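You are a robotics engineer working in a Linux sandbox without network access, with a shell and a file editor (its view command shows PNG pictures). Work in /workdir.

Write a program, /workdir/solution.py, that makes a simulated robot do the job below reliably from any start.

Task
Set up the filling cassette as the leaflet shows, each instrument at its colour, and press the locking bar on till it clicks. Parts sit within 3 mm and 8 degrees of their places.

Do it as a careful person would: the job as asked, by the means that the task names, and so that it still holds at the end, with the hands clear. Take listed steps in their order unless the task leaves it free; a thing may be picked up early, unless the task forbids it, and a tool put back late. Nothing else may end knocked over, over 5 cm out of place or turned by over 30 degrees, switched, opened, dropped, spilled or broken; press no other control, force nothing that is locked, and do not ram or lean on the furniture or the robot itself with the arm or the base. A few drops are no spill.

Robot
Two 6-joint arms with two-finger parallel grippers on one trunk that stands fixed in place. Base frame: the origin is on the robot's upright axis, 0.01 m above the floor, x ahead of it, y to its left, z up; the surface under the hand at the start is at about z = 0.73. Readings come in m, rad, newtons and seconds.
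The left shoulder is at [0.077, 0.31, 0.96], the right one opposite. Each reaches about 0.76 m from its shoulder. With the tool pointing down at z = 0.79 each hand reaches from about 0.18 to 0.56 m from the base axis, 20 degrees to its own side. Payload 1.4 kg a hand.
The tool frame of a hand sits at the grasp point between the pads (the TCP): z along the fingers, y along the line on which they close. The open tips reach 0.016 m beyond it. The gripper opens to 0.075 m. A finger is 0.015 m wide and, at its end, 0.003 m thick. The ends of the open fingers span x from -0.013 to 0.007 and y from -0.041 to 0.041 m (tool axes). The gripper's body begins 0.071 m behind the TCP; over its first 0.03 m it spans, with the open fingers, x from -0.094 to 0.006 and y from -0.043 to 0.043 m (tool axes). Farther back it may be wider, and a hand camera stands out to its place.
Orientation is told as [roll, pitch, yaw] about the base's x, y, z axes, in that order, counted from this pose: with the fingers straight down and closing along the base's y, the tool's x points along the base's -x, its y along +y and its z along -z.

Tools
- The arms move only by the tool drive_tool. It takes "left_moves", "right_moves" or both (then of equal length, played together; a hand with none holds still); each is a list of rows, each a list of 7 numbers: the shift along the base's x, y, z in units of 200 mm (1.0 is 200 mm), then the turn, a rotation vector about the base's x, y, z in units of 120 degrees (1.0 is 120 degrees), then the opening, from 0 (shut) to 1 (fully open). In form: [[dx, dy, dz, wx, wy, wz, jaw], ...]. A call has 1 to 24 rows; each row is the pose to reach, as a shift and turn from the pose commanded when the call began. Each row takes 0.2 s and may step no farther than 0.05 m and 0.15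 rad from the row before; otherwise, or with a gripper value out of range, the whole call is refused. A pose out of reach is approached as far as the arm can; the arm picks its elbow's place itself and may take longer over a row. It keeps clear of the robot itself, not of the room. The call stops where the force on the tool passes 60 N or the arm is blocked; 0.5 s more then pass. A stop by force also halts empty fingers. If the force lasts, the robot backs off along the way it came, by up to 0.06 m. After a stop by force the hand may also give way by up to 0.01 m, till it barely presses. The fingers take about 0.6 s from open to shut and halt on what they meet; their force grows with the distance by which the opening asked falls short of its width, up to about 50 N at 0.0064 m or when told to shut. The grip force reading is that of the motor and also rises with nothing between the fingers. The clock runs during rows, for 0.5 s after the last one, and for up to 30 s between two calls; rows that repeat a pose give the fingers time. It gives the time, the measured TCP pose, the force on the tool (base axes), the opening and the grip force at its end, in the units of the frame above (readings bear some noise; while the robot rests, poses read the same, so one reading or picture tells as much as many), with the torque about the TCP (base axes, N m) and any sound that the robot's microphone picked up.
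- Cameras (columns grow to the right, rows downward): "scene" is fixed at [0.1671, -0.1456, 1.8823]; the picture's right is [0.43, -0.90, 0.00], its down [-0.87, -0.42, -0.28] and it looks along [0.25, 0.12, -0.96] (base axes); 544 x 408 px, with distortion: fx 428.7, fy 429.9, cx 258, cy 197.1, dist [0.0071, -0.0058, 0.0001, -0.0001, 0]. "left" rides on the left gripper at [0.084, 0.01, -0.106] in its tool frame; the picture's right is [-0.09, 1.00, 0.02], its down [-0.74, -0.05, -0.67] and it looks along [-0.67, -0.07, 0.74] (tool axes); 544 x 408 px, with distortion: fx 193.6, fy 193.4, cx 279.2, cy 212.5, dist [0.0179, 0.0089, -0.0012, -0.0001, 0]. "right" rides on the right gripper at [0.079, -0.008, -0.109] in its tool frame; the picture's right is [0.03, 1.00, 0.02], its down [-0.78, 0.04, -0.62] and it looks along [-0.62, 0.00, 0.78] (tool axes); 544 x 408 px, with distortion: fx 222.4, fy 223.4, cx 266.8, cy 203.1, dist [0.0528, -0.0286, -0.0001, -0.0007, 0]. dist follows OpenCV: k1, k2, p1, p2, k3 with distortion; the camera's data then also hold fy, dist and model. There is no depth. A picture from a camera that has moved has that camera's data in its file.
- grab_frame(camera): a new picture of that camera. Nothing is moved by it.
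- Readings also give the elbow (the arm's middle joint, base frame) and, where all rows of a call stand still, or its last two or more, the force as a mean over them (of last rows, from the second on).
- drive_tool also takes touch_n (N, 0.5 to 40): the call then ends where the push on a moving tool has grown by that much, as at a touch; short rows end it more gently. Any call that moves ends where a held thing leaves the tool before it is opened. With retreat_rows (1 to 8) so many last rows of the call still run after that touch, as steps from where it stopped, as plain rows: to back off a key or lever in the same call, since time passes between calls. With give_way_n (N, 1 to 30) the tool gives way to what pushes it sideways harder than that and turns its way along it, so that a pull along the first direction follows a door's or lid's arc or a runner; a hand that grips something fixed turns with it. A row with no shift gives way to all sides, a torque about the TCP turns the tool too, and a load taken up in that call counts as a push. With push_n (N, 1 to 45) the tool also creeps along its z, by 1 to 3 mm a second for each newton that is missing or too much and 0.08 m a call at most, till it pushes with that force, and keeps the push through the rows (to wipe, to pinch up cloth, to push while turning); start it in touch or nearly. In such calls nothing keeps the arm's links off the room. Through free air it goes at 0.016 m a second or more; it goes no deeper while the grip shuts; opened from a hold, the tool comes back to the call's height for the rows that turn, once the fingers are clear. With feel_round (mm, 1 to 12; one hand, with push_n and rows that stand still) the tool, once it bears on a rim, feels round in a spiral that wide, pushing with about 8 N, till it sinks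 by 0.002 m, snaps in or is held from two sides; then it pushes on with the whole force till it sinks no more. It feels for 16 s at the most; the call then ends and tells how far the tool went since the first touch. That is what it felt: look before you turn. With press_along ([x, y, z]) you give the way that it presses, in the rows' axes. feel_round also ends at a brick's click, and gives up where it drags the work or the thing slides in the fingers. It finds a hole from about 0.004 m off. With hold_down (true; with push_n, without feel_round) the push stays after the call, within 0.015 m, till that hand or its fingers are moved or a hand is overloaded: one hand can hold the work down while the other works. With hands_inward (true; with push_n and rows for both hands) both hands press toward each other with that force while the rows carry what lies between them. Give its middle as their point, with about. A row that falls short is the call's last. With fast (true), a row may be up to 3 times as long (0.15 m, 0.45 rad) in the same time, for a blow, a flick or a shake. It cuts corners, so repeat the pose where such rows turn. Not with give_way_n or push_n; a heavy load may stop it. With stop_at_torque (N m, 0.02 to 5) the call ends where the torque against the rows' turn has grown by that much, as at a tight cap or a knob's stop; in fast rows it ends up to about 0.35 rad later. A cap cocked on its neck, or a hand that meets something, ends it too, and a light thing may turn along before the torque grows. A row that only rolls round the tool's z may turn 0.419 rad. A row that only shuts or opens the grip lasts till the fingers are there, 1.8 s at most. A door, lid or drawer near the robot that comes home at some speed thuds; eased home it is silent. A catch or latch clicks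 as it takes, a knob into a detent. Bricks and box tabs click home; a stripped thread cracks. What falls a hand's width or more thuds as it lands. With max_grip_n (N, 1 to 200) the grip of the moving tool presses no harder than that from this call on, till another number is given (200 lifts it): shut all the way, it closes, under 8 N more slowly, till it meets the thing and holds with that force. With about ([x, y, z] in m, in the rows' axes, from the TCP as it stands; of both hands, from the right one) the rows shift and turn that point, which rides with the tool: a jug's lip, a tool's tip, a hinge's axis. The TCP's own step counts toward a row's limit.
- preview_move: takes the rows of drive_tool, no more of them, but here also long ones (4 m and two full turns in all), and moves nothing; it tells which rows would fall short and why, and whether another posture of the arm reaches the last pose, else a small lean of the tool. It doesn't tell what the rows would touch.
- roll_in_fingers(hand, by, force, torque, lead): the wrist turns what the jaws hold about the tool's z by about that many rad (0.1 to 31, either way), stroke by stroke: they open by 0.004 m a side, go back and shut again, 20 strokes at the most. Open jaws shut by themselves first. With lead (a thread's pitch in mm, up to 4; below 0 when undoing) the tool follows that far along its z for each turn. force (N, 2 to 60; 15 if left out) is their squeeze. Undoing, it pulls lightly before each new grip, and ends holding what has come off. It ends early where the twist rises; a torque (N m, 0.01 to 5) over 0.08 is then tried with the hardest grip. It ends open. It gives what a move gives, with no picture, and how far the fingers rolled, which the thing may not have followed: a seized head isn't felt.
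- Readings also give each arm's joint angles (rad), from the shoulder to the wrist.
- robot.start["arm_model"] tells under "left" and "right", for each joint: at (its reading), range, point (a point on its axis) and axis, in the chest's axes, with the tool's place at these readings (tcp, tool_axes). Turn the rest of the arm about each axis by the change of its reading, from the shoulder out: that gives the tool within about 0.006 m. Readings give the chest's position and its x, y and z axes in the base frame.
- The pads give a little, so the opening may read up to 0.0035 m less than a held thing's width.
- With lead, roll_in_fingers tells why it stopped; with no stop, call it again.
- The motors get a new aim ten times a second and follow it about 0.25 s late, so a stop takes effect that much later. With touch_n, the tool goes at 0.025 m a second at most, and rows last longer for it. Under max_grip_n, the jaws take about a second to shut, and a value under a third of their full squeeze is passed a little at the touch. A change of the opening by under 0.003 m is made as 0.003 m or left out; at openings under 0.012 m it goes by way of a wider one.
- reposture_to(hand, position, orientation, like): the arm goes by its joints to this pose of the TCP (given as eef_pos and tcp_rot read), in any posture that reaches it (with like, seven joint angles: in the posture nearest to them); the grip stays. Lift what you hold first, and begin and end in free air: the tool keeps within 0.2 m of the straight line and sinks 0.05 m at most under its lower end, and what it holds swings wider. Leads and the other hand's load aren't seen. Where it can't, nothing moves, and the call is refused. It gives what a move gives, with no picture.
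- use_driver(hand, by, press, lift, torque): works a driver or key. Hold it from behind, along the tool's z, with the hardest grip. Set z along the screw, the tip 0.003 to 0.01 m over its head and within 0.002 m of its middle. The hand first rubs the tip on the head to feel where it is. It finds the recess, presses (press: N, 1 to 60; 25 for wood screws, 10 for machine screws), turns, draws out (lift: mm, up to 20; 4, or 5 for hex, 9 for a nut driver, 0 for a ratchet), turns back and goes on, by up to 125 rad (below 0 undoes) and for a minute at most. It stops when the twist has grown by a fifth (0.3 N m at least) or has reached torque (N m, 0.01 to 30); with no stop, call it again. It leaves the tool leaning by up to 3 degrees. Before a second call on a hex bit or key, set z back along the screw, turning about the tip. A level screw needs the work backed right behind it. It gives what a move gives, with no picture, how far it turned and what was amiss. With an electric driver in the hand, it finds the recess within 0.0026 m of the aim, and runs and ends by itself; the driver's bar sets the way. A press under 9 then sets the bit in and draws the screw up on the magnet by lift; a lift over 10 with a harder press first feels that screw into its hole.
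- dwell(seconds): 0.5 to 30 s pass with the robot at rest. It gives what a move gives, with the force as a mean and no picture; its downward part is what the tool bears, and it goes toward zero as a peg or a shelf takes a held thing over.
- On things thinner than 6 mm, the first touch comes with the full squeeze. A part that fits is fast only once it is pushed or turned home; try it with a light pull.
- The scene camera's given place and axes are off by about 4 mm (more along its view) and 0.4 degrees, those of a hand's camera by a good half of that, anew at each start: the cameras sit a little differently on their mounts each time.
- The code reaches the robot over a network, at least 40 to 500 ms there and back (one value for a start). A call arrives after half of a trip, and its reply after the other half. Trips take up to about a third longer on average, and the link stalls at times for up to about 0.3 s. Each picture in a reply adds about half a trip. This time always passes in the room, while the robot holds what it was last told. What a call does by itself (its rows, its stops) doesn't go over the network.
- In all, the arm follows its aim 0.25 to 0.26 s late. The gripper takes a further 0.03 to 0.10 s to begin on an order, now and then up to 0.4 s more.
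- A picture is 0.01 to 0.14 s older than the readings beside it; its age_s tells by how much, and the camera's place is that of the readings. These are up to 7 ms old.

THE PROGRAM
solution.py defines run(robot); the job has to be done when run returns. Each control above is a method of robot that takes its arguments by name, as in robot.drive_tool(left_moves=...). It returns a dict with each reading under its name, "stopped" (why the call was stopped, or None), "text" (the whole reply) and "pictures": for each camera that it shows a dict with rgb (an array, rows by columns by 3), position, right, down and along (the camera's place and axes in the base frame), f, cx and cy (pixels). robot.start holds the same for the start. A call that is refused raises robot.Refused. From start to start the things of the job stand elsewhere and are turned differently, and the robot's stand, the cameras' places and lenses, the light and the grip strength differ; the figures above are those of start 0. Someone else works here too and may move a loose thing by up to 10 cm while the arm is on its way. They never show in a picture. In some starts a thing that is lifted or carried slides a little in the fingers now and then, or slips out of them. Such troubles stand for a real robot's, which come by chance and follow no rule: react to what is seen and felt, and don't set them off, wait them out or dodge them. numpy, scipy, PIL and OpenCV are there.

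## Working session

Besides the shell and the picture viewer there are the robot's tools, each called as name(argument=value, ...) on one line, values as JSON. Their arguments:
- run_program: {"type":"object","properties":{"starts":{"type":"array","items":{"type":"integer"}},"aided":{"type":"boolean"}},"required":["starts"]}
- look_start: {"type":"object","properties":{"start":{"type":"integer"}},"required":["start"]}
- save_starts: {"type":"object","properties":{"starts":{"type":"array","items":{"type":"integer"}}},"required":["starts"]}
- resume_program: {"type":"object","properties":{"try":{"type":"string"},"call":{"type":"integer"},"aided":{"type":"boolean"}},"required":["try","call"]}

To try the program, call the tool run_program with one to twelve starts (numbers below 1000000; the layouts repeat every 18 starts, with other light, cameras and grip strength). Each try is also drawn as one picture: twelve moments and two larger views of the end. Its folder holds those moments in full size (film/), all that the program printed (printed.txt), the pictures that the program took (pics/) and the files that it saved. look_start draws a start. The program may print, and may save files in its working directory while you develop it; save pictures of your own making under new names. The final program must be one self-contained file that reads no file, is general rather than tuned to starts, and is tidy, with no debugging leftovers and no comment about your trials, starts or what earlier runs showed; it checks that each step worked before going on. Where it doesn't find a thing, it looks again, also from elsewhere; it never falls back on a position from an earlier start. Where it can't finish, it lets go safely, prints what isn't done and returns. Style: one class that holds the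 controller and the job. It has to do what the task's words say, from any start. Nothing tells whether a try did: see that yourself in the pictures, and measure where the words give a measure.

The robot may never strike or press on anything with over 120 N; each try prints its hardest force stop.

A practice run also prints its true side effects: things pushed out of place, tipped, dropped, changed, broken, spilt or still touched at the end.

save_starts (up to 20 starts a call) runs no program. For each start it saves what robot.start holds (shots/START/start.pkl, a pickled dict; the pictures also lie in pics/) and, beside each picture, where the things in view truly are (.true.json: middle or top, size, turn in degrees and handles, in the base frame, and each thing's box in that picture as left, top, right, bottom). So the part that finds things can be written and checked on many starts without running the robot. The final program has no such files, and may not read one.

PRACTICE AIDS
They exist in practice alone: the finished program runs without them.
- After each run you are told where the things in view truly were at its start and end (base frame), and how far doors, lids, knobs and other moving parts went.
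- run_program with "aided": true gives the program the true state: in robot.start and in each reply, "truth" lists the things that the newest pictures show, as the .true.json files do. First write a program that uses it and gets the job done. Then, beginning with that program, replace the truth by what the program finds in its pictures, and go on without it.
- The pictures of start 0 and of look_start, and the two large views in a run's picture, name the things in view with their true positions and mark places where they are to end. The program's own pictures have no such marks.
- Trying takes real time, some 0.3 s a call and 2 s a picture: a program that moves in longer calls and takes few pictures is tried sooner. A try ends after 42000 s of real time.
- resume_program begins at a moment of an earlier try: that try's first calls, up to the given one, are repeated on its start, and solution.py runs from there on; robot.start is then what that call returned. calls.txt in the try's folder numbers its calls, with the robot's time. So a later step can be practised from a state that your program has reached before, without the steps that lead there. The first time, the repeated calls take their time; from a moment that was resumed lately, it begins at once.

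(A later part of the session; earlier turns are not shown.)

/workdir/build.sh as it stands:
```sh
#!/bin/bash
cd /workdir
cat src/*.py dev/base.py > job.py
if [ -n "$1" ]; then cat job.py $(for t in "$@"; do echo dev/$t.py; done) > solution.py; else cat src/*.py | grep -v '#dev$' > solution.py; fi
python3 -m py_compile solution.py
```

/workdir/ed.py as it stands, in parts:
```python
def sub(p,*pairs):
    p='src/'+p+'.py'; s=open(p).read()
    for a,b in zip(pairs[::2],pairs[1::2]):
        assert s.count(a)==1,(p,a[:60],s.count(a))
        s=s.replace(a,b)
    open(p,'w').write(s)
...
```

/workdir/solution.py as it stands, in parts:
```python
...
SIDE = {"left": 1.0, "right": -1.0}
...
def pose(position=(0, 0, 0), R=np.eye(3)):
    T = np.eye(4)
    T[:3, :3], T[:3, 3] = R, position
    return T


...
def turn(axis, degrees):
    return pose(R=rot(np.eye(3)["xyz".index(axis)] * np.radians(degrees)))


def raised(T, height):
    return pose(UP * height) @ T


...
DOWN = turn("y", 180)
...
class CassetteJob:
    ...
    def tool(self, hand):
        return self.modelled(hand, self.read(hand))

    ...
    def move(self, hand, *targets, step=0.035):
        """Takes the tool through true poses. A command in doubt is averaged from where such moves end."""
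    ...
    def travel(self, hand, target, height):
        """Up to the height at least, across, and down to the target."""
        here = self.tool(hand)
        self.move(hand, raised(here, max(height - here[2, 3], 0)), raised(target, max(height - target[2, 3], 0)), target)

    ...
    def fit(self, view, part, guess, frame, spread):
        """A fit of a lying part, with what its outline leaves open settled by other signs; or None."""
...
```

```bash
cd /workdir && cat src/1a_geo.py src/1b_shapes.py; cat fin.py
```

```text
"""Sets up the dental filling cassette: rails, instruments, small fittings, locking bar.

The slotted floor of the cassette serves as a measuring target for the hand cameras. It first
calibrates both arms, and then guides every held part into its seat. Lengths are in metres;
tables of shapes are in millimetres at nominal size, and the common scale is measured.
"""
from contextlib import suppress
from types import SimpleNamespace as Record

import cv2
import numpy as np
from numpy.linalg import inv, norm
from scipy.optimize import least_squares
from scipy.spatial import ConvexHull
from scipy.spatial.transform import Rotation

MM = 0.001
UP = np.array([0.0, 0.0, 1.0])
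HANDS = ("right", "left")
SIDE = {"left": 1.0, "right": -1.0}


# ---------------------------------------------------------------- poses

def rot(vector):
    return cv2.Rodrigues(np.array(vector, float))[0]


def rotvec(R):
    return Rotation.from_matrix(R).as_rotvec()


def pose(position=(0, 0, 0), R=np.eye(3)):
    T = np.eye(4)
    T[:3, :3], T[:3, 3] = R, position
    return T


def twist(v):
    return pose(v[:3], rot(v[3:]))


def untwist(T):
    return np.r_[T[:3, 3], rotvec(T[:3, :3])]


def turn(axis, degrees):
    return pose(R=rot(np.eye(3)["xyz".index(axis)] * np.radians(degrees)))


def raised(T, height):
    return pose(UP * height) @ T


def apply(T, points):
    return np.asarray(points) @ T[:3, :3].T + T[:3, 3]


def difference(A, B):
    """Shift and turn, in base axes, that lead from pose B to pose A."""
    return np.r_[A[:3, 3] - B[:3, 3], rotvec(A[:3, :3] @ B[:3, :3].T)]


def nudged(T, v):
    return pose(T[:3, 3] + v[:3], rot(v[3:]) @ T[:3, :3])


def distance(A, B, lever):
    """How far apart two poses are; a turn counts by how far it moves a point at the lever's length."""
    return norm(difference(A, B) * [1, 1, 1, lever, lever, lever])


def wrap(angle):
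    return (angle + np.pi) % (2 * np.pi) - np.pi


DOWN = turn("y", 180)

# ---------------------------------------------------------------- arms

UPPER_ARM, FOREARM, FOREARM_BEND = 0.264, np.hypot(0.06, 0.245), np.arctan2(0.06, 0.245)
LINKS = np.array([[0, 0, 0], [0.02, 0, 0], [0, 0, UPPER_ARM], [-0.06, 0, 0.245], [0, 0, 0.074], [0, 0, 0]])
AXES = np.eye(3)[[2, 1, 1, 1, 0, 2]]
WRIST_TO_TCP = np.array([0.044, 0, 0.1663])
JAW = 0.075
FINGER_TIP = np.array([5.5, 39.5, 16.3]) * MM
PAD = np.array([-0.8, 0, 9.3]) * MM


def shoulder(hand):
    return np.array([0.06, 0.3 * SIDE[hand], 0.96])


def chain(hand, q):
    """The tool's pose, and a point on and the direction of each joint's axis."""
    R, p, points, axes = np.eye(3), shoulder(hand), [], []
    for link, axis, angle in zip(LINKS, AXES, q):
        p = p + R @ link
        R = R @ rot(axis * angle)
        points.append(p)
        axes.append(R @ axis)
    return pose(p + R @ WRIST_TO_TCP, R), np.array(points), np.array(axes)


def joints(hand, T):
    """Joint angles for tool poses (..., 4, 4), and the least margin to a limit in rad."""
    R = T[..., :3, :3]
    wrist = T[..., :3, 3] - R @ WRIST_TO_TCP - shoulder(hand)
    q1 = np.arctan2(wrist[..., 1], wrist[..., 0])
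    c, s = np.cos(q1)[..., None], np.sin(q1)[..., None]
    ahead, across = c * R[..., 0, :] + s * R[..., 1, :], c * R[..., 1, :] - s * R[..., 0, :]
    q5, q6 = -np.arcsin(np.clip(across[..., 2], -1, 1)), np.arctan2(across[..., 0], across[..., 1])
    pitch = np.arctan2(ahead[..., 2], R[..., 2, 2]) % (2 * np.pi)
    out = np.hypot(wrist[..., 0], wrist[..., 1]) - LINKS[1, 0] - LINKS[4, 2] * np.sin(pitch)
    rise = wrist[..., 2] - LINKS[4, 2] * np.cos(pitch)
    cosine = (out ** 2 + rise ** 2 - UPPER_ARM ** 2 - FOREARM ** 2) / (2 * UPPER_ARM * FOREARM)
    bend = np.arccos(np.clip(cosine, -1, 1))
    q2 = np.arctan2(out, rise) - np.arctan2(FOREARM * np.sin(bend), UPPER_ARM + FOREARM * np.cos(bend))
    q3 = bend + FOREARM_BEND
    q4 = pitch - q2 - q3
    margin = np.min([1.5 * bend - 0.51 - 5 * np.maximum(cosine - 1, 0), 3.05 - q3, 1.53 - abs(q4), 1.5 - abs(q5),
                     2.05 - abs(q6)], axis=0)
    return np.stack([q1, q2, q3, q4, q5, q6], -1), margin


def gravity_torque(hand, q):
    tool, points, axes = chain(hand, q)
    centres = np.array([points[1], (points[1] + points[2]) / 2, (points[2] + points[3]) / 2, points[4],
                        points[4] + 0.03 * tool[:3, 2], apply(tool, [-0.035, 0, -0.1])])
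    weights = -9.8 * np.outer([0, 1.4, 1.0, 0.45, 0.4, 0.7], UP)
    return np.array([np.cross(centres[j:] - points[j], weights[j:]).sum(0) @ axes[j] for j in range(6)])


def path(hand, A, B, step):
    """Poses from A to B: the wrist goes straight, and the tool turns the way its joints allow."""
    qa, qb = joints(hand, A)[0], joints(hand, B)[0]
    swing = (qb[0] - qb[5]) - (qa[0] - qa[5])
    quaternion = Rotation.from_matrix(B[:3, :3] @ A[:3, :3].T).as_quat()
    swing += wrap(2 * np.arctan2(quaternion[2], quaternion[3]) - swing)
    lean = rotvec(rot(-UP * swing) @ B[:3, :3] @ A[:3, :3].T)
    start, end = apply(A, -WRIST_TO_TCP), apply(B, -WRIST_TO_TCP)
    angle = np.hypot(swing, norm(lean))
    count = int(max((norm(end - start) + 0.12 * abs(swing) + 0.18 * norm(lean)) / step, angle / 0.13)) + 1
    poses = []
    for t in np.arange(1, count + 1) / count:
        T = pose(start + t * (end - start), rot(UP * swing * t) @ rot(lean * t) @ A[:3, :3]) @ pose(WRIST_TO_TCP)
        T[2, 3] = A[2, 3] + t * (B[2, 3] - A[2, 3])
        poses.append(T)
    return poses


def gripper_hulls(gap):
    """Convex pieces of the fingers and of the gripper's body, in the tool frame."""
    sections = [(16.3, -8, 3.3), (0, -21, 5.5), (-13, -31, 7), (-45, -55, 22), (-56, -92, 25), (-70, -92, 25)]
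    rings = [[(x, y, z) for x in (back, 6.5) for y in (0, thick)] for z, back, thick in sections]
    pieces = [np.array(a + b) * MM + [0, gap / 2, 0] for a, b in zip(rings, rings[1:])]
    return pieces + [p * [1, -1, 1] for p in pieces] + [box((-94, 7), (-50, 50), (-130, -56)) * MM]


def gripper_points(gap):
    """Points on the fingers, the gripper's body and the camera, in the tool frame."""
    hulls = gripper_hulls(gap) + [box((0, 95), (-24, 24), (-135, -100)) * MM]
    lines = [np.linspace(a, b, int(norm(a - b) / (0.006 - 0.2 * hull[:, 2].max())) + 2)
             for hull in hulls for i, a in enumerate(hull) for j, b in enumerate(hull[:i]) if i ^ j in (1, 2, 4)]
    return np.unique(np.vstack(lines).round(5), axis=0)


# ---------------------------------------------------------------- shapes

def box(xs, ys, zs):
    return np.array([(x, y, z) for x in xs for y in ys for z in zs], float)


def circle(radius, z, x=0.0, y=0.0, count=32):
    a = np.arange(count) * 2 * np.pi / count
    return np.c_[x + radius * np.cos(a), y + radius * np.sin(a), np.full(count, float(z))]


def lathed(*profile):
    return np.vstack([circle(radius, z) for radius, z in profile])


def loop(points):
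    """Edges of a figure on a level face; the body's colour lies to their left."""
    return [(a, b, UP, UP) for a, b in zip(points, np.roll(points, -1, 0))]


def hoop(points):
    """Edges of a line round a cylinder's wall."""
    pairs = [(a, b, a + b - 2 * points.mean(0)) for a, b in zip(points, np.roll(points, -1, 0))]
    return [(a, b, out / norm(out), out / norm(out)) for a, b, out in pairs]


def rim(radius, z, side, x=0.0):
    return loop(circle(radius, z, x, count=int(2.5 * radius) + 8)[::side])


def rounded(x, y, z, length, width, radius):
    """The outline of a level rectangle with round corners, from its middle and its half sides."""
    count = int(radius / 2) + 2
    arc = np.c_[np.cos(np.linspace(0, np.pi / 2, count)), np.sin(np.linspace(0, np.pi / 2, count))]
    arc = (arc - 1) * (radius - 0.01) + [length, width]
    points = np.vstack([arc, arc[::-1] * [-1, 1], -arc, arc[::-1] * [1, -1]]) + [x, y]
    return np.c_[points, np.full(len(points), z)][norm(points - np.roll(points, 1, 0), axis=1) > 0.1]


def make_shape(pieces, marks=()):
    """A body of convex pieces: their planes, and points along its edges with the two faces' normals."""
    planes, samples = [], []
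    edges = [(*mark, -1) for mark in marks]
    for index, piece in enumerate(pieces):
        hull = ConvexHull(piece)
        planes.append(np.unique(hull.equations.round(5), axis=0))
        for face, normal in enumerate(hull.equations[:, :3]):
            for corner, other in enumerate(hull.neighbors[face]):
                a, b = piece[np.delete(hull.simplices[face], corner)]
                if np.cross(b - a, normal) @ hull.equations[other, :3] < 0:
                    a, b = b, a
                if other > face and normal @ hull.equations[other, :3] < 0.9999:
                    edges.append((a, b, normal, hull.equations[other, :3], index))
    for a, b, left, right, index in edges:
        count = int(norm(b - a) / 3) + 1
        for t in (np.arange(count) + 0.5) / count:
            point = a + t * (b - a)
            if index < 0 or all((p @ np.r_[point, 1]).max() > 0.01 for i, p in enumerate(planes) if i != index):
                samples.append((point, (b - a) / count, left, right))
    points, steps, left, right = np.moveaxis(samples, 1, 0)
    corners = np.vstack(pieces or [points])
    return Record(pieces=pieces, planes=planes, points=points, steps=steps, left=left, right=right,
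                  corners=corners[ConvexHull(corners).vertices])


def rail_shape():
    teeth = []
    for x in range(-104, 105, 26):
        ends = np.clip([x - 7.4, x + 7.4], -104, 104)
        teeth.append(np.vstack([box(ends, (-6, 6), (8.9, 15.8)), box(ends + [1.7, -1.7], (-6, 6), (19.4,))]))
    return make_shape([box((-104, 104), (-6, 6), (0, 8.9))] + teeth)


def handle_shape():
    """An instrument's handle along x, with its eight grey rings."""
    marks = [edge for x in (-32, -28, -24, -20, 20, 24, 28, 32) for side in (-1, 1)
             for edge in hoop(circle(5.1, x + 0.6 * side, count=12)[::side, [2, 0, 1]])]
    return make_shape([lathed((2.9, -54), (5.03, -48.7), (5.03, 48.7), (2.9, 54))[:, [2, 0, 1]]], marks)


def make_kind(shape, grips, ends, entry, aim, leeway=2.5, looms=0.0, turns=(0, 180), faces=(), extra=()):
    """What parts of one form have in common.

    grips: middle, direction of the jaws, width, how far the tips reach below the middle, and cost.
    ends: the points that have to meet the seat. entry: the height at which they meet its guides.
    aim: how closely they are steered there. leeway: how far off its place the seated part may be.
    looms: how much nearer than it is the held part looks, since its outline blurs outward.
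    turns: the angles about z that leave the part as it is. faces: the other ways in which it may lie.
    """
    return Record(shape=shape, grips=grips, ends=np.array(ends), entry=entry, aim=aim, leeway=leeway, looms=looms,
                  turns=[turn("z", angle) for angle in turns], rests=[np.eye(4)] + [turn(*face) for face in faces],
                  solids=shape.pieces + list(extra), long=shape.corners.max() > 50)


def round_kind(shape, height, width):
    grips = [((0, 0, height), (np.cos(a), np.sin(a), 0), width, reach, cost)
             for a in np.radians(np.arange(0, 180, 15)) for reach, cost in ((8, 0), (3, 0.6))]
    grips.append(((0, 0, shape.corners.max() / 2), UP, shape.corners.max(), 4, 1))
    return make_kind(shape, grips, ends=[(0, 0, 0), (0, 0, 10)], entry=7, aim=1.0, looms=2.0,
                     turns=range(0, 360, 15), faces=[("x", 90), ("x", 180)])


ALONG, ACROSS = np.eye(3)[:2]
RAIL = make_kind(
    rail_shape(), ends=[(-80, 0, 0), (80, 0, 0)], entry=7, aim=1.2, faces=[("x", 90), ("x", 180)],
    grips=[((0, 0, 14), ALONG, 15, 4.5, 0), ((0, 0, 19), ALONG, 15, 4.5, 2)]
    + [((x, 0, 11), ACROSS, 12, 7, 0.3 + abs(x) / 20) for x in (-26, 0, 26)]
    + [((x, 0, 9.7), UP, 19.4, 3, 0.5 + abs(x) / 20) for x in (-26, 0, 26)])
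BAR = make_kind(
    make_shape([box((-117, 117), (-8, 8), (0, 8.7)), box((-19.6, 19.6), (-5.8, 5.8), (9.8, 19))],
               rim(4, 8.7, -1, -109) + rim(4, 8.7, -1, 109)),
    ends=[(-109, 0, 0), (109, 0, 0)], entry=9.5, aim=0.9, faces=[("x", 90)],
    grips=[((0, 0, 14), ALONG, 40, 4.5, 0), ((0, 0, 19), ALONG, 40, 6, 2), ((0, 0, 14), ACROSS, 12, 4.5, 0.6)])
HANDLE = make_kind(
    handle_shape(), ends=[(-40, 0, 0), (40, 0, 0)], entry=8, aim=1.5, leeway=1.5, looms=1.0,
    extra=[box((-84, 84), (-6, 6), (-1, 1))],
    grips=[((x, 0, 0), (0, np.cos(a), np.sin(a)), 10, reach,
            abs(x) / 20 + 4 * abs(a) + (8 - reach) * (10 + abs(x)) / 40)
           for x in (-20, -13, 0, 13, 20) for a in np.arange(-2, 3) * np.pi / 16 for reach in (8, 4.3)])
CUP = round_kind(make_shape([lathed((13.2, 0), (14.3, 2), (14.9, 27.6))], rim(12, 27.6, -1)), 18, 30)
HOLDER = round_kind(make_shape([lathed((10.5, 0), (12, 2), (12, 33.9))], rim(6.9, 34.4, -1) + rim(8.95, 34, 1)), 21, 24)
PLAIN_WALL = make_shape([], [edge for z in range(9, 29, 3) for edge in hoop(circle(12, z, count=24))])
STAND = make_kind(
    make_shape([np.vstack([box((-11.4, 11.4), (-21.2, 21.2), (0.4,)), box((-11.7, 11.7), (-21.5, 21.5), (24.5,))])]),
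    ends=[(0, -22, 0), (0, 22, 0)], entry=7, aim=1.0, looms=0.7, faces=[("y", 90), ("x", 90)],
    extra=[box((-8, 8), (-16, 16), (24, 38))],
    grips=[((0, 0, 17), axis, width, reach, cost + (8 - reach) / 8)
           for axis, width, cost in ((ALONG, 24, 0.2), (ACROSS, 44, 0)) for reach in (8, 3)])
WALL = Record(kind=Record(shape=make_shape([box((-60, 60), (-1, 1), (0, 17))]),
                          grips=[((x, 0, 14), ACROSS, 5, 3, abs(x) / 50) for x in range(-50, 55, 26)]))

RACK_RIBS = [box((34 * side, 46 * side), (-45, 45), (0, 5)) for side in (-1, 1)]
COLOURS = ("red", "orange", "yellow", "green", "blue", "purple", "white", "black")
HUES = {"red": (1, 12, 0.45), "orange": (26, 11, 0.45), "yellow": (51, 11, 0.45), "green": (131, 20, 0.36),
        "blue": (216, 16, 0.48), "purple": (267, 18, 0.35), "teal": (174, 18, 0.45), "pink": (335, 16, 0.27),
        "copper": (7, 12, 0.55), "navy": (218, 18, 0.33)}
LANES = -115.0 + 26 * np.arange(8)
PATCHES = np.array([[(x, y, 0) for y in (-79, 79)] for x in LANES[:6]])
SLOTS = np.array([(x + 0.25, y - 0.25, 0) for x in range(-135, 136, 10) for y in range(-60, 61, 20)])
RIMS = [(0, 0, 17.4, 144, 94, 7), (117, -60, 6.3, 14.3, 14.3, 14.3), (117, -3, 6.3, 17.3, 17.3, 17.3),
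        (117, 55, 6.6, 14.6, 24.5, 1)]
FLOOR_HEIGHT = 6.0
OUTLINE = np.array([145, 95])
CASSETTE = ([box((-145, 145), (-95, 95), (-FLOOR_HEIGHT, 0)), box((100, 135), (-75, 81), (0, 7))]
            + [box((140 * side, 145 * side), (-95, 95), (0, 18)) for side in (-1, 1)]
            + [box((-145, 145), (90 * side, 95 * side), (0, 18)) for side in (-1, 1)]
            + [box((x - 8, x + 8), (y - 9, y + 9), (0, 7)) for x in (-102, 54) for y in (-40, 40)]
            + [circle(radius, top, x) for x in (-133, 85) for radius, top in ((5.5, 20.5), (3.3, 30))])


def cassette_pattern():
    """What shows of the cassette: the floor's slots and patches, and the rims of the wall and the sockets."""
    figures = [rounded(x, y, 0, 2.05, 7.1, 2.05) for x, y, _ in SLOTS]
    figures += [rounded(x + 0.25, y - 0.25, 0, 9.7, 9, 2) for x in LANES for y in (-80.8, 80.8)]
    figures += [rounded(*place[:3], *np.subtract(place[3:], 0.9 * side))[::side] for place in RIMS for side in (1, -1)]
    shape = make_shape([], [edge for figure in figures for edge in loop(figure)])
    walls = [np.vstack([rounded(x, y, z, *size) for z in (0, 6.3)]) for x, y, _, *size in RIMS[1:]]
    for side in (-1, 1):
        walls += [box((143 * side, 145 * side), (-95, 95), (0, 17)), box((-145, 145), (93 * side, 95 * side), (0, 17))]
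    shape.planes = make_shape(walls).planes
    return Record(name="cassette", kind=Record(shape=shape), colour="black")


PATTERN = cassette_pattern()


def make_parts():
    """The parts in the leaflet's order, each with its seat in the cassette."""
    rows = [("rail", RAIL, "teal", (-24, y, 0), 0) for y in (40, -40)]
    rows += [(colour + " instrument", HANDLE, colour, (x, 0, 14.7), 90) for colour, x in zip(COLOURS, LANES)]
    rows += [("pellet holder", HOLDER, "line", (117, -60, 0), 0), ("liner cup", CUP, "navy", (117, -3, 0), 0),
             ("bur stand", STAND, "copper", (117, 55, 0), 0), ("locking bar", BAR, "pink", (-24, 0, 20.5), 0)]
    return [Record(name=name, kind=kind, colour=colour, place=np.array(place), yaw=yaw, pose=None, last=None,
                   turns=kind.turns[:1] if colour == "red" else kind.turns, seated=False, mirages=[])
            for name, kind, colour, place, yaw in rows]
# true end offsets in the cassette frame (mm) vs. the program's own verdicts
from slip import *
import re
for d in sorted(glob.glob('runs/'+sys.argv[1]+'*')):
    R=load(d[5:]); v=R.shots[max(R.shots)]; c=thing(v,'filling'); u=c['size'][0]/290; L=open(d+'/log.txt').read()
    C=pose(c['centre'])@turn('z',c['yaw']); P=make_parts(); E=[]
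    for i,p in enumerate(P):
        t=true_of(v,i,apply(C,p.place*u)); E.append((apply(inv(C),t['centre'])-p.place*u)[:2]*1e3 if t else [99,99])
    E=np.array(E); J=[]
    for i in range(2,10):
        m=re.findall(r'JUDGE (\d+) %s True \[ *(\S+)'%P[i].name,L)
        if m: s=np.sign(apply(inv(R.shots[int(m[0][0])].cassette),R.shots[int(m[0][0])].camera[:3,3])[1]); J.append([E[i,1],float(m[0][1]),float(m[-1][1]),s])
    J=np.array(J)
    if len(J): print(d[-2:],'true',J[:,0],'first-true %.1f last-true %.1f side %.1f'%((J[:,1]-J[:,0]).mean(),(J[:,2]-J[:,0]).mean(),J[:,3].mean()),'rails/bar y %.1f'%E[[0,1,13],1][abs(E[[0,1,13],1])<5].mean(),'small',*E[10:13])
```

```bash
cd /workdir && sed -n '1086p;1133p;1541p;1696p' solution.py; cat ed.py; cat src/2c_plan.py
```

```text
        self.move(hand, raised(here, max(height - here[2, 3], 0)), raised(target, max(height - target[2, 3], 0)), target)
            self.travel(hand, pose([0.4, y * SIDE[hand], z]) @ turn("z", yaw * SIDE[hand]) @ turn("y", -20) @ DOWN, 0.88)
        """Poses on a spot in which a toppled part lies as now: a long one along it, another with its top to the robot."""
        """Measures how the part sits in the fingers now. The farther it seems to have slid, the better that must fit."""
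def sub(p,*pairs):
    p='src/'+p+'.py'; s=open(p).read()
    for a,b in zip(pairs[::2],pairs[1::2]):
        assert s.count(a)==1,(p,a[:60],s.count(a))
        s=s.replace(a,b)
    open(p,'w').write(s)
def between(p,a,b,new):
    p='src/'+p+'.py'; s=open(p).read(); i=s.index(a); k=s.index(b,i) if b else len(s)
    open(p,'w').write(s[:i]+new+s[k:])


# ---------------------------------------------------------------- grips and clearance

PLAY = 3.2 * MM
GRIP_FORCE = 25
CELL, CELLS = 0.0005, 400


def grips(kind, lying, unit):
    """All ways to take a part from above as it lies: tool poses in its frame, with widths and costs."""
    tools, widths, costs = [], [], []
    for middle, axis, width, reach, cost in kind.grips:
        for side in (1, -1):
            x, y, z = side * lying[:3, :3] @ axis
            level = pose(R=rot(UP * np.arctan2(-x, y)) @ rot(ALONG * np.arcsin(np.clip(z, -1, 1))))
            for pitch in range(-30, 46, 5) if abs(z) < 0.42 else ():
                T = level @ turn("y", -pitch) @ DOWN
                lowest = 7 * MM * (abs(T[2, 0]) + abs(T[2, 2]))
                shift = level[:3, 2] * (lowest - reach * unit)
                tools.append(inv(lying) @ pose(apply(lying, np.array(middle) * unit) + shift) @ T @ pose(-PAD))
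                widths.append(width * unit)
                costs.append(cost)
    tools, widths, costs = np.reshape(tools, (-1, 4, 4)), np.array(widths), np.array(costs, float)
    for width in set(widths) if len(kind.shape.planes) > 1 else ():
        fingers = gripper_points(width + 2 * PLAY)
        points = placed(tools[widths == width], fingers[fingers[:, 2] > -0.015]) / unit
        depth = -(points @ kind.shape.planes[0][:, :3].T + kind.shape.planes[0][:, 3]).max(-1).min(-1)
        costs[widths == width] += np.where(depth > -0.3, np.inf, 0)
    return tools, widths, costs


def placed(tools, points):
    return points @ tools[:, :3, :3].transpose(0, 2, 1) + tools[:, None, :3, 3]


def lean_cost(tools):
    """Least for a tool that points about down, where its camera sees best."""
    pitch = np.degrees(np.arctan2(-tools[..., 2, 0], -tools[..., 2, 2]))
    allowed = (pitch > -36) & (pitch < 48) & (tools[..., 2, 2] < -0.6)
    return np.where(allowed, ((pitch - 5) / 35) ** 2 + np.maximum(pitch - 30, 0) / 8, np.inf)


def reach_cost(hand, tools):
    """Zero where the arm takes a tool pose, and one well above it, with ease; infinite where it can't."""
    q, margin = joints(hand, tools)
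    margin = np.minimum(margin, joints(hand, raised(tools, 0.06))[1])
    return np.where(margin > 0.06, 20 * np.maximum(0.4 - margin, 0) ** 2 + 0.1 * abs(q[..., 5]), np.inf)


def relief(middle, solids, margin):
    """Map of the heights of bodies around a place, each grown sideways by the margin."""
    heights = np.zeros((2 * CELLS,) * 2, np.float32)
    for solid in sorted(solids, key=lambda s: s[:, 2].max()):
        corners = cv2.convexHull(np.round((solid[:, :2] - middle[:2]) / CELL + CELLS).astype(np.int32))
        cv2.fillConvexPoly(heights, corners, float(solid[:, 2].max()))
        cv2.polylines(heights, [corners], True, float(solid[:, 2].max()), round(2 * margin / CELL))
    return heights


def intrusion(heights, middle, points):
    """How deep points (..., n, 3) reach into the bodies of a relief."""
    cells = np.clip((points[..., :2] - middle[:2]) / CELL + CELLS + 0.5, 0, 2 * CELLS - 1).astype(int)
    return (heights[cells[..., 1], cells[..., 0]] - points[..., 2]).max(-1)


def crowding(room, tools, openings):
    """Zero where the open gripper has ample room; infinite where it would run into something."""
    costs = np.zeros(len(tools))
    for opening in set(openings):
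        local, chosen = gripper_points(opening), openings == opening
        points = placed(tools[chosen], local)
        points[..., 2] -= np.clip(-0.1 * local[:, 2], 0, 0.008)
        tight, wide = (intrusion(heights, room.middle, points) for heights in room.reliefs)
        costs[chosen] = np.where(tight > 0.3 * MM, np.inf, np.clip(wide / (3 * MM), 0, 1.5))
    return costs
```

```bash
cd /workdir && python3 - <<'E'
from ed import *
sub('3a_job','''        self.move(hand, raised(here, max(height - here[2, 3], 0)), raised(target, max(height - target[2, 3], 0)), target)
''','''        self.move(hand, *[raised(T, max(height - T[2, 3], 0)) for T in (self.tool(hand), target)], target)
''','''        """Up to the height at least, across, and down to the target."""
        here = self.tool(hand)
''','''        """Up to the height at least, across, and down to the target."""
''','''            self.travel(hand, pose([0.4, y * SIDE[hand], z]) @ turn("z", yaw * SIDE[hand]) @ turn("y", -20) @ DOWN, 0.88)
''','''            target = pose([0.4, y * SIDE[hand], z]) @ turn("z", yaw * SIDE[hand]) @ turn("y", -20) @ DOWN
            self.travel(hand, target, 0.88)
''')
sub('3b_job','"""Poses on a spot in which a toppled part lies as now: a long one along it, another with its top to the robot."""','"""Poses on a spot in which a toppled part lies as now: if long, along it, else with its top to the robot."""')
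sub('3c_job','"""Measures how the part sits in the fingers now. The farther it seems to have slid, the better that must fit."""','"""Measures how the part sits in the fingers. The farther it seems to have slid, the better that must fit."""')
E
./build.sh && awk 'length>120{print FILENAME": "FNR": "length}' solution.py
```

```text
(no output)
```

run_program(starts=[60,61,62,63,64,65,66,67,68,69])

```text
start 60: the program ran to its end; ended at 733 s after 471 calls; force stops 0; side effects: none; picture: runs/023_start60/film.png
truly, at the start (base frame, m): filling cassette middle [0.527, -0.026, 0.761], turned -83.0 degrees; silicone rail middle [0.463, -0.393, 0.759], turned 100.0 degrees; silicone rail middle [0.494, -0.381, 0.759], turned 98.0 degrees; red mirror middle [0.499, 0.244, 0.764], turned -92.0 degrees; orange explorer middle [0.504, 0.335, 0.764], turned -92.0 degrees; yellow pocket probe middle [0.498, 0.184, 0.764], turned -92.0 degrees; green excavator middle [0.506, 0.395, 0.764], turned -92.0 degrees; blue plugger middle [0.503, 0.305, 0.764], turned -92.0 degrees; purple burnisher middle [0.505, 0.364, 0.764], turned 88.0 degrees; white liner applicator middle [0.499, 0.214, 0.764], turned 88.0 degrees; black composite paddle middle [0.501, 0.274, 0.764], turned -92.0 degrees; red bur stand middle [0.582, -0.289, 0.768], turned 151.0 degrees; liner cup middle [0.591, -0.36, 0.763], turned -59.0 degrees; pellet holder middle [0.616, -0.434, 0.767], turned 88.0 degrees; locking bar middle [0.54, -0.352, 0.759], turned 103.0 degrees; cream fittings tray middle [0.525, -0.366, 0.748], turned -73.0 degrees
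truly, at the end (base frame, m): filling cassette middle [0.527, -0.026, 0.761], turned -83.0 degrees; silicone rail middle [0.483, -0.006, 0.759], turned 97.0 degrees; silicone rail middle [0.566, 0.004, 0.759], turned 96.0 degrees; red mirror middle [0.514, 0.094, 0.764], turned -83.0 degrees; orange explorer middle [0.517, 0.067, 0.764], turned -84.0 degrees; yellow pocket probe middle [0.521, 0.04, 0.764], turned -83.0 degrees; green excavator middle [0.522, 0.013, 0.764], turned -84.0 degrees; blue plugger middle [0.526, -0.014, 0.764], turned -83.0 degrees; purple burnisher middle [0.529, -0.041, 0.764], turned 97.0 degrees; white liner applicator middle [0.532, -0.068, 0.764], turned 97.0 degrees; black composite paddle middle [0.536, -0.095, 0.764], turned -83.0 degrees; red bur stand middle [0.598, -0.141, 0.768], turned 96.0 degrees; liner cup middle [0.538, -0.147, 0.763], turned 7.0 degrees; pellet holder middle [0.479, -0.154, 0.767], turned 155.0 degrees; locking bar middle [0.525, -0.001, 0.78], turned 96.0 degrees; cream fittings tray middle [0.525, -0.366, 0.748], turned -73.0 degrees
The cassette is set up, and the locking bar has clicked.

start 61: the program ran to its end; ended at 823 s after 459 calls; force stops 0; side effects: none; picture: runs/023_start61/film.png
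truly, at the start (base frame, m): filling cassette middle [0.358, 0.003, 0.761], turned -87.0 degrees; silicone rail middle [0.311, -0.283, 0.759], turned 91.0 degrees; silicone rail middle [0.355, -0.279, 0.759], turned 87.0 degrees; red mirror middle [0.393, 0.281, 0.764], turned -85.0 degrees; orange explorer middle [0.396, 0.253, 0.764], turned -85.0 degrees; yellow pocket probe middle [0.398, 0.225, 0.764], turned -85.0 degrees; green excavator middle [0.381, 0.421, 0.764], turned -85.0 degrees; blue plugger middle [0.388, 0.338, 0.764], turned -85.0 degrees; purple burnisher middle [0.386, 0.366, 0.764], turned -85.0 degrees; white liner applicator middle [0.383, 0.393, 0.764], turned -85.0 degrees; black composite paddle middle [0.391, 0.309, 0.764], turned -85.0 degrees; red bur stand middle [0.456, -0.222, 0.768], turned 116.0 degrees; liner cup middle [0.442, -0.269, 0.763], turned 9.0 degrees; pellet holder middle [0.446, -0.388, 0.767], turned -39.0 degrees; locking bar middle [0.382, -0.286, 0.759], turned -94.0 degrees; grey drying tray middle [0.389, 0.323, 0.757], turned -85.0 degrees
truly, at the end (base frame, m): filling cassette middle [0.358, 0.003, 0.761], turned -87.0 degrees; silicone rail middle [0.396, 0.029, 0.76], turned 93.0 degrees; silicone rail middle [0.318, 0.024, 0.76], turned 93.0 degrees; red mirror middle [0.35, 0.115, 0.764], turned -87.0 degrees; orange explorer middle [0.353, 0.09, 0.764], turned -87.0 degrees; yellow pocket probe middle [0.356, 0.065, 0.764], turned -87.0 degrees; green excavator middle [0.356, 0.039, 0.764], turned -87.0 degrees; blue plugger middle [0.357, 0.013, 0.764], turned -87.0 degrees; purple burnisher middle [0.358, -0.011, 0.764], turned -87.0 degrees; white liner applicator middle [0.36, -0.037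, 0.764], turned -87.0 degrees; black composite paddle middle [0.361, -0.062, 0.764], turned -87.0 degrees; red bur stand middle [0.417, -0.109, 0.768], turned -87.0 degrees; liner cup middle [0.361, -0.111, 0.764], turned 70.0 degrees; pellet holder middle [0.305, -0.115, 0.767], turned 37.0 degrees; locking bar middle [0.357, 0.026, 0.78], turned -87.0 degrees; cream fittings tray middle [0.385, -0.3, 0.749], turned -91.0 degrees
The cassette is set up, and the locking bar has clicked.

start 62: the program ran to its end; ended at 706 s after 434 calls; force stops 0; side effects: none; picture: runs/023_start62/film.png
truly, at the start (base frame, m): filling cassette middle [0.441, -0.083, 0.749], turned -84.0 degrees; silicone rail middle [0.374, -0.419, 0.747], turned -94.0 degrees; silicone rail middle [0.437, -0.398, 0.747], turned 82.0 degrees; red mirror middle [0.397, 0.192, 0.753], turned -79.0 degrees; orange explorer middle [0.38, 0.281, 0.753], turned -79.0 degrees; yellow pocket probe middle [0.41, 0.131, 0.753], turned -79.0 degrees; green excavator middle [0.368, 0.342, 0.753], turned -79.0 degrees; blue plugger middle [0.386, 0.251, 0.753], turned -79.0 degrees; purple burnisher middle [0.404, 0.162, 0.753], turned -79.0 degrees; white liner applicator middle [0.374, 0.311, 0.753], turned -79.0 degrees; black composite paddle middle [0.392, 0.221, 0.753], turned -79.0 degrees; red bur stand middle [0.53, -0.35, 0.757], turned 116.0 degrees; liner cup middle [0.519, -0.409, 0.751], turned -52.0 degrees; pellet holder middle [0.531, -0.476, 0.755], turned -56.0 degrees; locking bar middle [0.471, -0.411, 0.747], turned 84.0 degrees; grey drying tray middle [0.389, 0.236, 0.744], turned -79.0 degrees
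truly, at the end (base frame, m): filling cassette middle [0.441, -0.083, 0.749], turned -84.0 degrees; silicone rail middle [0.396, -0.062, 0.748], turned -84.0 degrees; silicone rail middle [0.48, -0.053, 0.748], turned 96.0 degrees; red mirror middle [0.426, 0.038, 0.753], turned -84.0 degrees; orange explorer middle [0.431, 0.01, 0.753], turned -84.0 degrees; yellow pocket probe middle [0.433, -0.017, 0.753], turned -84.0 degrees; green excavator middle [0.436, -0.044, 0.753], turned -84.0 degrees; blue plugger middle [0.439, -0.072, 0.753], turned -84.0 degrees; purple burnisher middle [0.442, -0.099, 0.753], turned -84.0 degrees; white liner applicator middle [0.446, -0.126, 0.753], turned -84.0 degrees; black composite paddle middle [0.448, -0.153, 0.753], turned -83.0 degrees; red bur stand middle [0.511, -0.2, 0.757], turned -84.0 degrees; liner cup middle [0.451, -0.206, 0.752], turned 28.0 degrees; pellet holder middle [0.391, -0.213, 0.756], turned 10.0 degrees; locking bar middle [0.438, -0.058, 0.769], turned 96.0 degrees; cream fittings tray middle [0.454, -0.409, 0.736], turned -96.0 degrees
The cassette is set up, and the locking bar has clicked.

start 63: the program ran to its end; ended at 808 s after 466 calls; force stops 0; side effects: none; picture: runs/023_start63/film.png
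truly, at the start (base frame, m): filling cassette middle [0.494, -0.132, 0.753], turned -95.0 degrees; silicone rail middle [0.435, -0.427, 0.752], turned 90.0 degrees; silicone rail middle [0.49, -0.421, 0.752], turned 87.0 degrees; red mirror middle [0.498, 0.126, 0.756], turned -87.0 degrees; orange explorer middle [0.492, 0.266, 0.756], turned -87.0 degrees; yellow pocket probe middle [0.502, 0.07, 0.756], turned -87.0 degrees; green excavator middle [0.495, 0.21, 0.756], turned -87.0 degrees; blue plugger middle [0.496, 0.182, 0.756], turned -87.0 degrees; purple burnisher middle [0.5, 0.098, 0.756], turned -87.0 degrees; white liner applicator middle [0.493, 0.237, 0.756], turned -87.0 degrees; black composite paddle middle [0.498, 0.153, 0.756], turned -87.0 degrees; red bur stand middle [0.594, -0.361, 0.761], turned 99.0 degrees; liner cup middle [0.596, -0.449, 0.756], turned 13.0 degrees; pellet holder middle [0.57, -0.399, 0.759], turned 164.0 degrees; locking bar middle [0.523, -0.413, 0.752], turned -95.0 degrees; grey drying tray middle [0.497, 0.167, 0.749], turned -87.0 degrees
truly, at the end (base frame, m): filling cassette middle [0.494, -0.132, 0.753], turned -95.0 degrees; silicone rail middle [0.535, -0.112, 0.752], turned 85.0 degrees; silicone rail middle [0.458, -0.105, 0.752], turned 85.0 degrees; red mirror middle [0.503, -0.021, 0.756], turned -96.0 degrees; orange explorer middle [0.502, -0.046, 0.756], turned -95.0 degrees; yellow pocket probe middle [0.5, -0.071, 0.756], turned -95.0 degrees; green excavator middle [0.497, -0.096, 0.756], turned -95.0 degrees; blue plugger middle [0.494, -0.121, 0.756], turned -95.0 degrees; purple burnisher middle [0.492, -0.146, 0.756], turned -95.0 degrees; white liner applicator middle [0.491, -0.171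, 0.756], turned -95.0 degrees; black composite paddle middle [0.488, -0.196, 0.756], turned -95.0 degrees; red bur stand middle [0.536, -0.25, 0.76], turned -96.0 degrees; liner cup middle [0.48, -0.245, 0.755], turned 82.0 degrees; pellet holder middle [0.425, -0.239, 0.759], turned -126.0 degrees; locking bar middle [0.496, -0.109, 0.772], turned -95.0 degrees; cream fittings tray middle [0.516, -0.423, 0.742], turned -93.0 degrees
The cassette is set up, and the locking bar has clicked.

start 64: the program ran to its end; ended at 1048 s after 551 calls; force stops 0; side effects: none; picture: runs/023_start64/film.png
truly, at the start (base frame, m): filling cassette middle [0.506, -0.07, 0.756], turned 155.0 degrees; silicone rail middle [0.428, -0.379, 0.754], turned 80.0 degrees; silicone rail middle [0.468, -0.395, 0.754], turned 83.0 degrees; red mirror middle [0.517, 0.193, 0.759], turned -87.0 degrees; orange explorer middle [0.512, 0.28, 0.759], turned -87.0 degrees; yellow pocket probe middle [0.521, 0.135, 0.759], turned -87.0 degrees; green excavator middle [0.509, 0.338, 0.759], turned -87.0 degrees; blue plugger middle [0.514, 0.251, 0.759], turned -87.0 degrees; purple burnisher middle [0.519, 0.165, 0.759], turned -87.0 degrees; white liner applicator middle [0.511, 0.308, 0.759], turned -87.0 degrees; black composite paddle middle [0.516, 0.221, 0.759], turned -87.0 degrees; red bur stand middle [0.571, -0.355, 0.763], turned -131.0 degrees; liner cup middle [0.569, -0.42, 0.758], turned 60.0 degrees; pellet holder middle [0.563, -0.521, 0.762], turned 31.0 degrees; locking bar middle [0.511, -0.407, 0.754], turned 87.0 degrees; cream fittings tray middle [0.496, -0.406, 0.744], turned -93.0 degrees
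truly, at the end (base frame, m): filling cassette middle [0.506, -0.07, 0.756], turned 155.0 degrees; silicone rail middle [0.545, -0.044, 0.754], turned 155.0 degrees; silicone rail middle [0.511, -0.117, 0.754], turned 155.0 degrees; red mirror middle [0.61, -0.119, 0.759], turned 155.0 degrees; orange explorer middle [0.586, -0.109, 0.759], turned 155.0 degrees; yellow pocket probe middle [0.563, -0.097, 0.759], turned -25.0 degrees; green excavator middle [0.54, -0.086, 0.759], turned 155.0 degrees; blue plugger middle [0.516, -0.076, 0.759], turned 155.0 degrees; purple burnisher middle [0.493, -0.063, 0.759], turned 155.0 degrees; white liner applicator middle [0.469, -0.053, 0.759], turned 155.0 degrees; black composite paddle middle [0.445, -0.042, 0.759], turned 155.0 degrees; red bur stand middle [0.378, -0.071, 0.763], turned 155.0 degrees; liner cup middle [0.402, -0.019, 0.758], turned 79.0 degrees; pellet holder middle [0.426, 0.033, 0.762], turned 81.0 degrees; locking bar middle [0.528, -0.08, 0.775], turned 155.0 degrees; cream fittings tray middle [0.496, -0.406, 0.744], turned -93.0 degrees
The cassette is set up, and the locking bar has clicked.

start 65: the program ran to its end; ended at 895 s after 541 calls; force stops 0; side effects: none; picture: runs/023_start65/film.png
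truly, at the start (base frame, m): filling cassette middle [0.479, -0.121, 0.749], turned 178.0 degrees; silicone rail middle [0.424, -0.468, 0.748], turned 92.0 degrees; silicone rail middle [0.478, -0.438, 0.748], turned 90.0 degrees; red mirror middle [0.495, 0.144, 0.752], turned -76.0 degrees; orange explorer middle [0.475, 0.226, 0.752], turned -76.0 degrees; yellow pocket probe middle [0.51, 0.09, 0.752], turned -76.0 degrees; green excavator middle [0.462, 0.28, 0.752], turned -76.0 degrees; blue plugger middle [0.482, 0.199, 0.752], turned -76.0 degrees; purple burnisher middle [0.503, 0.117, 0.752], turned -76.0 degrees; white liner applicator middle [0.469, 0.252, 0.752], turned -76.0 degrees; black composite paddle middle [0.489, 0.171, 0.752], turned -76.0 degrees; red bur stand middle [0.556, -0.377, 0.757], turned -91.0 degrees; liner cup middle [0.572, -0.449, 0.752], turned 16.0 degrees; pellet holder middle [0.552, -0.531, 0.755], turned 173.0 degrees; locking bar middle [0.51, -0.464, 0.748], turned 89.0 degrees; cream fittings tray middle [0.498, -0.454, 0.738], turned -94.0 degrees
truly, at the end (base frame, m): filling cassette middle [0.479, -0.121, 0.749], turned 178.0 degrees; silicone rail middle [0.504, -0.084, 0.748], turned 178.0 degrees; silicone rail middle [0.5, -0.161, 0.748], turned 178.0 degrees; red mirror middle [0.59, -0.125, 0.752], turned 178.0 degrees; orange explorer middle [0.564, -0.125, 0.752], turned 178.0 degrees; yellow pocket probe middle [0.539, -0.125, 0.752], turned -2.0 degrees; green excavator middle [0.515, -0.122, 0.752], turned 178.0 degrees; blue plugger middle [0.49, -0.121, 0.752], turned 178.0 degrees; purple burnisher middle [0.464, -0.121, 0.752], turned 178.0 degrees; white liner applicator middle [0.44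, -0.121, 0.752], turned 178.0 degrees; black composite paddle middle [0.414, -0.119, 0.752], turned 177.0 degrees; red bur stand middle [0.365, -0.169, 0.756], turned -2.0 degrees; liner cup middle [0.368, -0.114, 0.752], turned 58.0 degrees; pellet holder middle [0.369, -0.058, 0.755], turned -131.0 degrees; locking bar middle [0.502, -0.122, 0.768], turned 178.0 degrees; cream fittings tray middle [0.498, -0.454, 0.738], turned -94.0 degrees
The cassette is set up, and the locking bar has clicked.

start 66: the program ran to its end; ended at 916 s after 517 calls; force stops 0; side effects: none; picture: runs/023_start66/film.png
truly, at the start (base frame, m): filling cassette middle [0.524, -0.045, 0.758], turned 11.0 degrees; silicone rail middle [0.473, -0.393, 0.757], turned -81.0 degrees; silicone rail middle [0.524, -0.37, 0.757], turned 84.0 degrees; red mirror middle [0.511, 0.163, 0.761], turned -95.0 degrees; orange explorer middle [0.518, 0.244, 0.761], turned -95.0 degrees; yellow pocket probe middle [0.507, 0.11, 0.761], turned -95.0 degrees; green excavator middle [0.522, 0.296, 0.761], turned -95.0 degrees; blue plugger middle [0.516, 0.217, 0.761], turned -95.0 degrees; purple burnisher middle [0.509, 0.137, 0.761], turned -95.0 degrees; white liner applicator middle [0.52, 0.27, 0.761], turned -95.0 degrees; black composite paddle middle [0.514, 0.19, 0.761], turned -95.0 degrees; red bur stand middle [0.613, -0.296, 0.765], turned -54.0 degrees; liner cup middle [0.62, -0.412, 0.761], turned -109.0 degrees; pellet holder middle [0.593, -0.477, 0.764], turned -145.0 degrees; locking bar middle [0.56, -0.371, 0.757], turned 87.0 degrees; cream fittings tray middle [0.546, -0.383, 0.747], turned -93.0 degrees
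truly, at the end (base frame, m): filling cassette middle [0.523, -0.045, 0.758], turned 11.0 degrees; silicone rail middle [0.508, -0.085, 0.756], turned 11.0 degrees; silicone rail middle [0.495, -0.012, 0.756], turned -170.0 degrees; red mirror middle [0.419, -0.064, 0.761], turned 10.0 degrees; orange explorer middle [0.443, -0.059, 0.761], turned -170.0 degrees; yellow pocket probe middle [0.466, -0.055, 0.761], turned -170.0 degrees; green excavator middle [0.49, -0.05, 0.761], turned -170.0 degrees; blue plugger middle [0.513, -0.046, 0.761], turned -170.0 degrees; purple burnisher middle [0.537, -0.043, 0.761], turned -170.0 degrees; white liner applicator middle [0.56, -0.037, 0.761], turned -170.0 degrees; black composite paddle middle [0.584, -0.033, 0.761], turned -170.0 degrees; red bur stand middle [0.62, 0.025, 0.765], turned 10.0 degrees; liner cup middle [0.63, -0.028, 0.76], turned -68.0 degrees; pellet holder middle [0.639, -0.08, 0.763], turned -107.0 degrees; locking bar middle [0.502, -0.049, 0.775], turned -169.0 degrees; cream fittings tray middle [0.546, -0.383, 0.747], turned -93.0 degrees
The cassette is set up, and the locking bar has clicked.

start 67: the program ran to its end; ended at 805 s after 440 calls; force stops 0; side effects: none; picture: runs/023_start67/film.png
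truly, at the start (base frame, m): filling cassette middle [0.456, -0.171, 0.75], turned -96.0 degrees; silicone rail middle [0.369, -0.463, 0.748], turned 81.0 degrees; silicone rail middle [0.42, -0.495, 0.748], turned 93.0 degrees; red mirror middle [0.459, 0.107, 0.753], turned -89.0 degrees; orange explorer middle [0.457, 0.195, 0.753], turned -89.0 degrees; yellow pocket probe middle [0.461, 0.049, 0.753], turned -89.0 degrees; green excavator middle [0.456, 0.253, 0.753], turned -89.0 degrees; blue plugger middle [0.458, 0.166, 0.753], turned -89.0 degrees; purple burnisher middle [0.46, 0.078, 0.753], turned -89.0 degrees; white liner applicator middle [0.456, 0.224, 0.753], turned -89.0 degrees; black composite paddle middle [0.459, 0.136, 0.753], turned -89.0 degrees; red bur stand middle [0.503, -0.401, 0.757], turned 92.0 degrees; liner cup middle [0.533, -0.474, 0.752], turned -78.0 degrees; pellet holder middle [0.51, -0.536, 0.756], turned -170.0 degrees; locking bar middle [0.469, -0.476, 0.748], turned 97.0 degrees; grey drying tray middle [0.458, 0.151, 0.745], turned -89.0 degrees
truly, at the end (base frame, m): filling cassette middle [0.456, -0.171, 0.75], turned -96.0 degrees; silicone rail middle [0.419, -0.142, 0.748], turned 84.0 degrees; silicone rail middle [0.499, -0.151, 0.748], turned 84.0 degrees; red mirror middle [0.468, -0.055, 0.753], turned -96.0 degrees; orange explorer middle [0.466, -0.081, 0.753], turned -96.0 degrees; yellow pocket probe middle [0.463, -0.108, 0.753], turned -96.0 degrees; green excavator middle [0.459, -0.134, 0.753], turned -96.0 degrees; blue plugger middle [0.459, -0.159, 0.753], turned -96.0 degrees; purple burnisher middle [0.454, -0.185, 0.753], turned -96.0 degrees; white liner applicator middle [0.452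, -0.212, 0.753], turned -96.0 degrees; black composite paddle middle [0.448, -0.237, 0.753], turned -96.0 degrees; red bur stand middle [0.498, -0.295, 0.757], turned -96.0 degrees; liner cup middle [0.44, -0.288, 0.752], turned -9.0 degrees; pellet holder middle [0.383, -0.281, 0.756], turned -100.0 degrees; locking bar middle [0.459, -0.147, 0.769], turned 84.0 degrees; cream fittings tray middle [0.442, -0.482, 0.738], turned -89.0 degrees
The cassette is set up, and the locking bar has clicked.

start 68: the program ran to its end; ended at 763 s after 479 calls; force stops 0; side effects: none; picture: runs/023_start68/film.png
truly, at the start (base frame, m): filling cassette middle [0.439, -0.115, 0.754], turned -84.0 degrees; silicone rail middle [0.39, -0.447, 0.752], turned -102.0 degrees; silicone rail middle [0.43, -0.435, 0.752], turned 77.0 degrees; red mirror middle [0.412, 0.15, 0.757], turned -82.0 degrees; orange explorer middle [0.4, 0.238, 0.757], turned -82.0 degrees; yellow pocket probe middle [0.421, 0.092, 0.757], turned -82.0 degrees; green excavator middle [0.404, 0.209, 0.757], turned 98.0 degrees; blue plugger middle [0.392, 0.296, 0.757], turned 98.0 degrees; purple burnisher middle [0.416, 0.121, 0.757], turned -82.0 degrees; white liner applicator middle [0.408, 0.179, 0.757], turned -82.0 degrees; black composite paddle middle [0.396, 0.267, 0.757], turned -82.0 degrees; red bur stand middle [0.529, -0.378, 0.761], turned 101.0 degrees; liner cup middle [0.524, -0.444, 0.756], turned 173.0 degrees; pellet holder middle [0.501, -0.53, 0.76], turned 8.0 degrees; locking bar middle [0.469, -0.452, 0.752], turned 80.0 degrees; grey drying tray middle [0.406, 0.194, 0.749], turned -82.0 degrees
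truly, at the end (base frame, m): filling cassette middle [0.439, -0.114, 0.754], turned -84.0 degrees; silicone rail middle [0.396, -0.094, 0.752], turned -84.0 degrees; silicone rail middle [0.477, -0.085, 0.752], turned 96.0 degrees; red mirror middle [0.427, 0.003, 0.757], turned -84.0 degrees; orange explorer middle [0.429, -0.023, 0.757], turned -84.0 degrees; yellow pocket probe middle [0.431, -0.05, 0.757], turned -84.0 degrees; green excavator middle [0.434, -0.076, 0.757], turned 96.0 degrees; blue plugger middle [0.438, -0.103, 0.757], turned 96.0 degrees; purple burnisher middle [0.439, -0.129, 0.757], turned -84.0 degrees; white liner applicator middle [0.445, -0.156, 0.757], turned -84.0 degrees; black composite paddle middle [0.446, -0.182, 0.757], turned -83.0 degrees; red bur stand middle [0.507, -0.227, 0.761], turned -84.0 degrees; liner cup middle [0.449, -0.233, 0.756], turned -101.0 degrees; pellet holder middle [0.392, -0.239, 0.76], turned 91.0 degrees; locking bar middle [0.437, -0.09, 0.773], turned 96.0 degrees; cream fittings tray middle [0.453, -0.449, 0.741], turned -100.0 degrees
The cassette is set up, and the locking bar has clicked.

start 69: the program ran to its end; ended at 879 s after 520 calls; force stops 0; side effects: none; picture: runs/023_start69/film.png
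truly, at the start (base frame, m): filling cassette middle [0.448, -0.131, 0.76], turned -98.0 degrees; silicone rail middle [0.361, -0.411, 0.759], turned 86.0 degrees; silicone rail middle [0.396, -0.449, 0.759], turned 90.0 degrees; red mirror middle [0.481, 0.109, 0.763], turned -96.0 degrees; orange explorer middle [0.491, 0.194, 0.763], turned -96.0 degrees; yellow pocket probe middle [0.475, 0.052, 0.763], turned -96.0 degrees; green excavator middle [0.497, 0.251, 0.763], turned -96.0 degrees; blue plugger middle [0.488, 0.166, 0.763], turned -96.0 degrees; purple burnisher middle [0.478, 0.081, 0.763], turned -96.0 degrees; white liner applicator middle [0.494, 0.222, 0.763], turned -96.0 degrees; black composite paddle middle [0.484, 0.137, 0.763], turned -96.0 degrees; red bur stand middle [0.517, -0.388, 0.768], turned -65.0 degrees; liner cup middle [0.516, -0.45, 0.763], turned -172.0 degrees; pellet holder middle [0.499, -0.487, 0.766], turned -65.0 degrees; locking bar middle [0.449, -0.424, 0.759], turned 79.0 degrees; grey drying tray middle [0.486, 0.152, 0.755], turned -96.0 degrees
truly, at the end (base frame, m): filling cassette middle [0.448, -0.131, 0.76], turned -98.0 degrees; silicone rail middle [0.413, -0.102, 0.758], turned 82.0 degrees; silicone rail middle [0.491, -0.113, 0.758], turned 82.0 degrees; red mirror middle [0.463, -0.018, 0.763], turned -98.0 degrees; orange explorer middle [0.46, -0.044, 0.763], turned -98.0 degrees; yellow pocket probe middle [0.457, -0.069, 0.763], turned -98.0 degrees; green excavator middle [0.453, -0.094, 0.763], turned -98.0 degrees; blue plugger middle [0.45, -0.12, 0.763], turned -98.0 degrees; purple burnisher middle [0.445, -0.145, 0.763], turned -98.0 degrees; white liner applicator middle [0.443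, -0.171, 0.763], turned -98.0 degrees; black composite paddle middle [0.438, -0.195, 0.763], turned -98.0 degrees; red bur stand middle [0.485, -0.253, 0.767], turned 82.0 degrees; liner cup middle [0.429, -0.245, 0.762], turned -106.0 degrees; pellet holder middle [0.374, -0.236, 0.766], turned 17.0 degrees; locking bar middle [0.452, -0.108, 0.779], turned 82.0 degrees; cream fittings tray middle [0.431, -0.438, 0.748], turned -100.0 degrees
The cassette is set up, and the locking bar has clicked.
```

```bash
cd /workdir; ls runs/023_start60 runs/023_start60/film; cat runs/023_start60/printed.txt; head -5 runs/023_start60/calls.txt; cp solution.py solution_v7.py; rm -rf src_v7; cp -r src src_v7; for d in runs/023_start*; do echo $d $(grep -ci "left the tool" $d/calls.txt); done
```

```text
runs/023_start60:
calls.txt
film
film.png
pics
printed.txt
solution.py

runs/023_start60/film:
00_0s.png
01_26s.png
02_53s.png
03_111s.png
04_141s.png
05_178s.png
06_223s.png
07_282s.png
08_351s.png
09_485s.png
10_597s.png
11_733s.png
The cassette is set up, and the locking bar has clicked.
1 1.8 s drive_tool
2 6.0 s drive_tool
3 6.0 s grab_frame
4 9.7 s drive_tool
5 9.8 s grab_frame
runs/023_start60 0
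runs/023_start61 0
runs/023_start62 0
runs/023_start63 0
runs/023_start64 0
runs/023_start65 0
runs/023_start66 0
runs/023_start67 0
runs/023_start68 0
runs/023_start69 0
```

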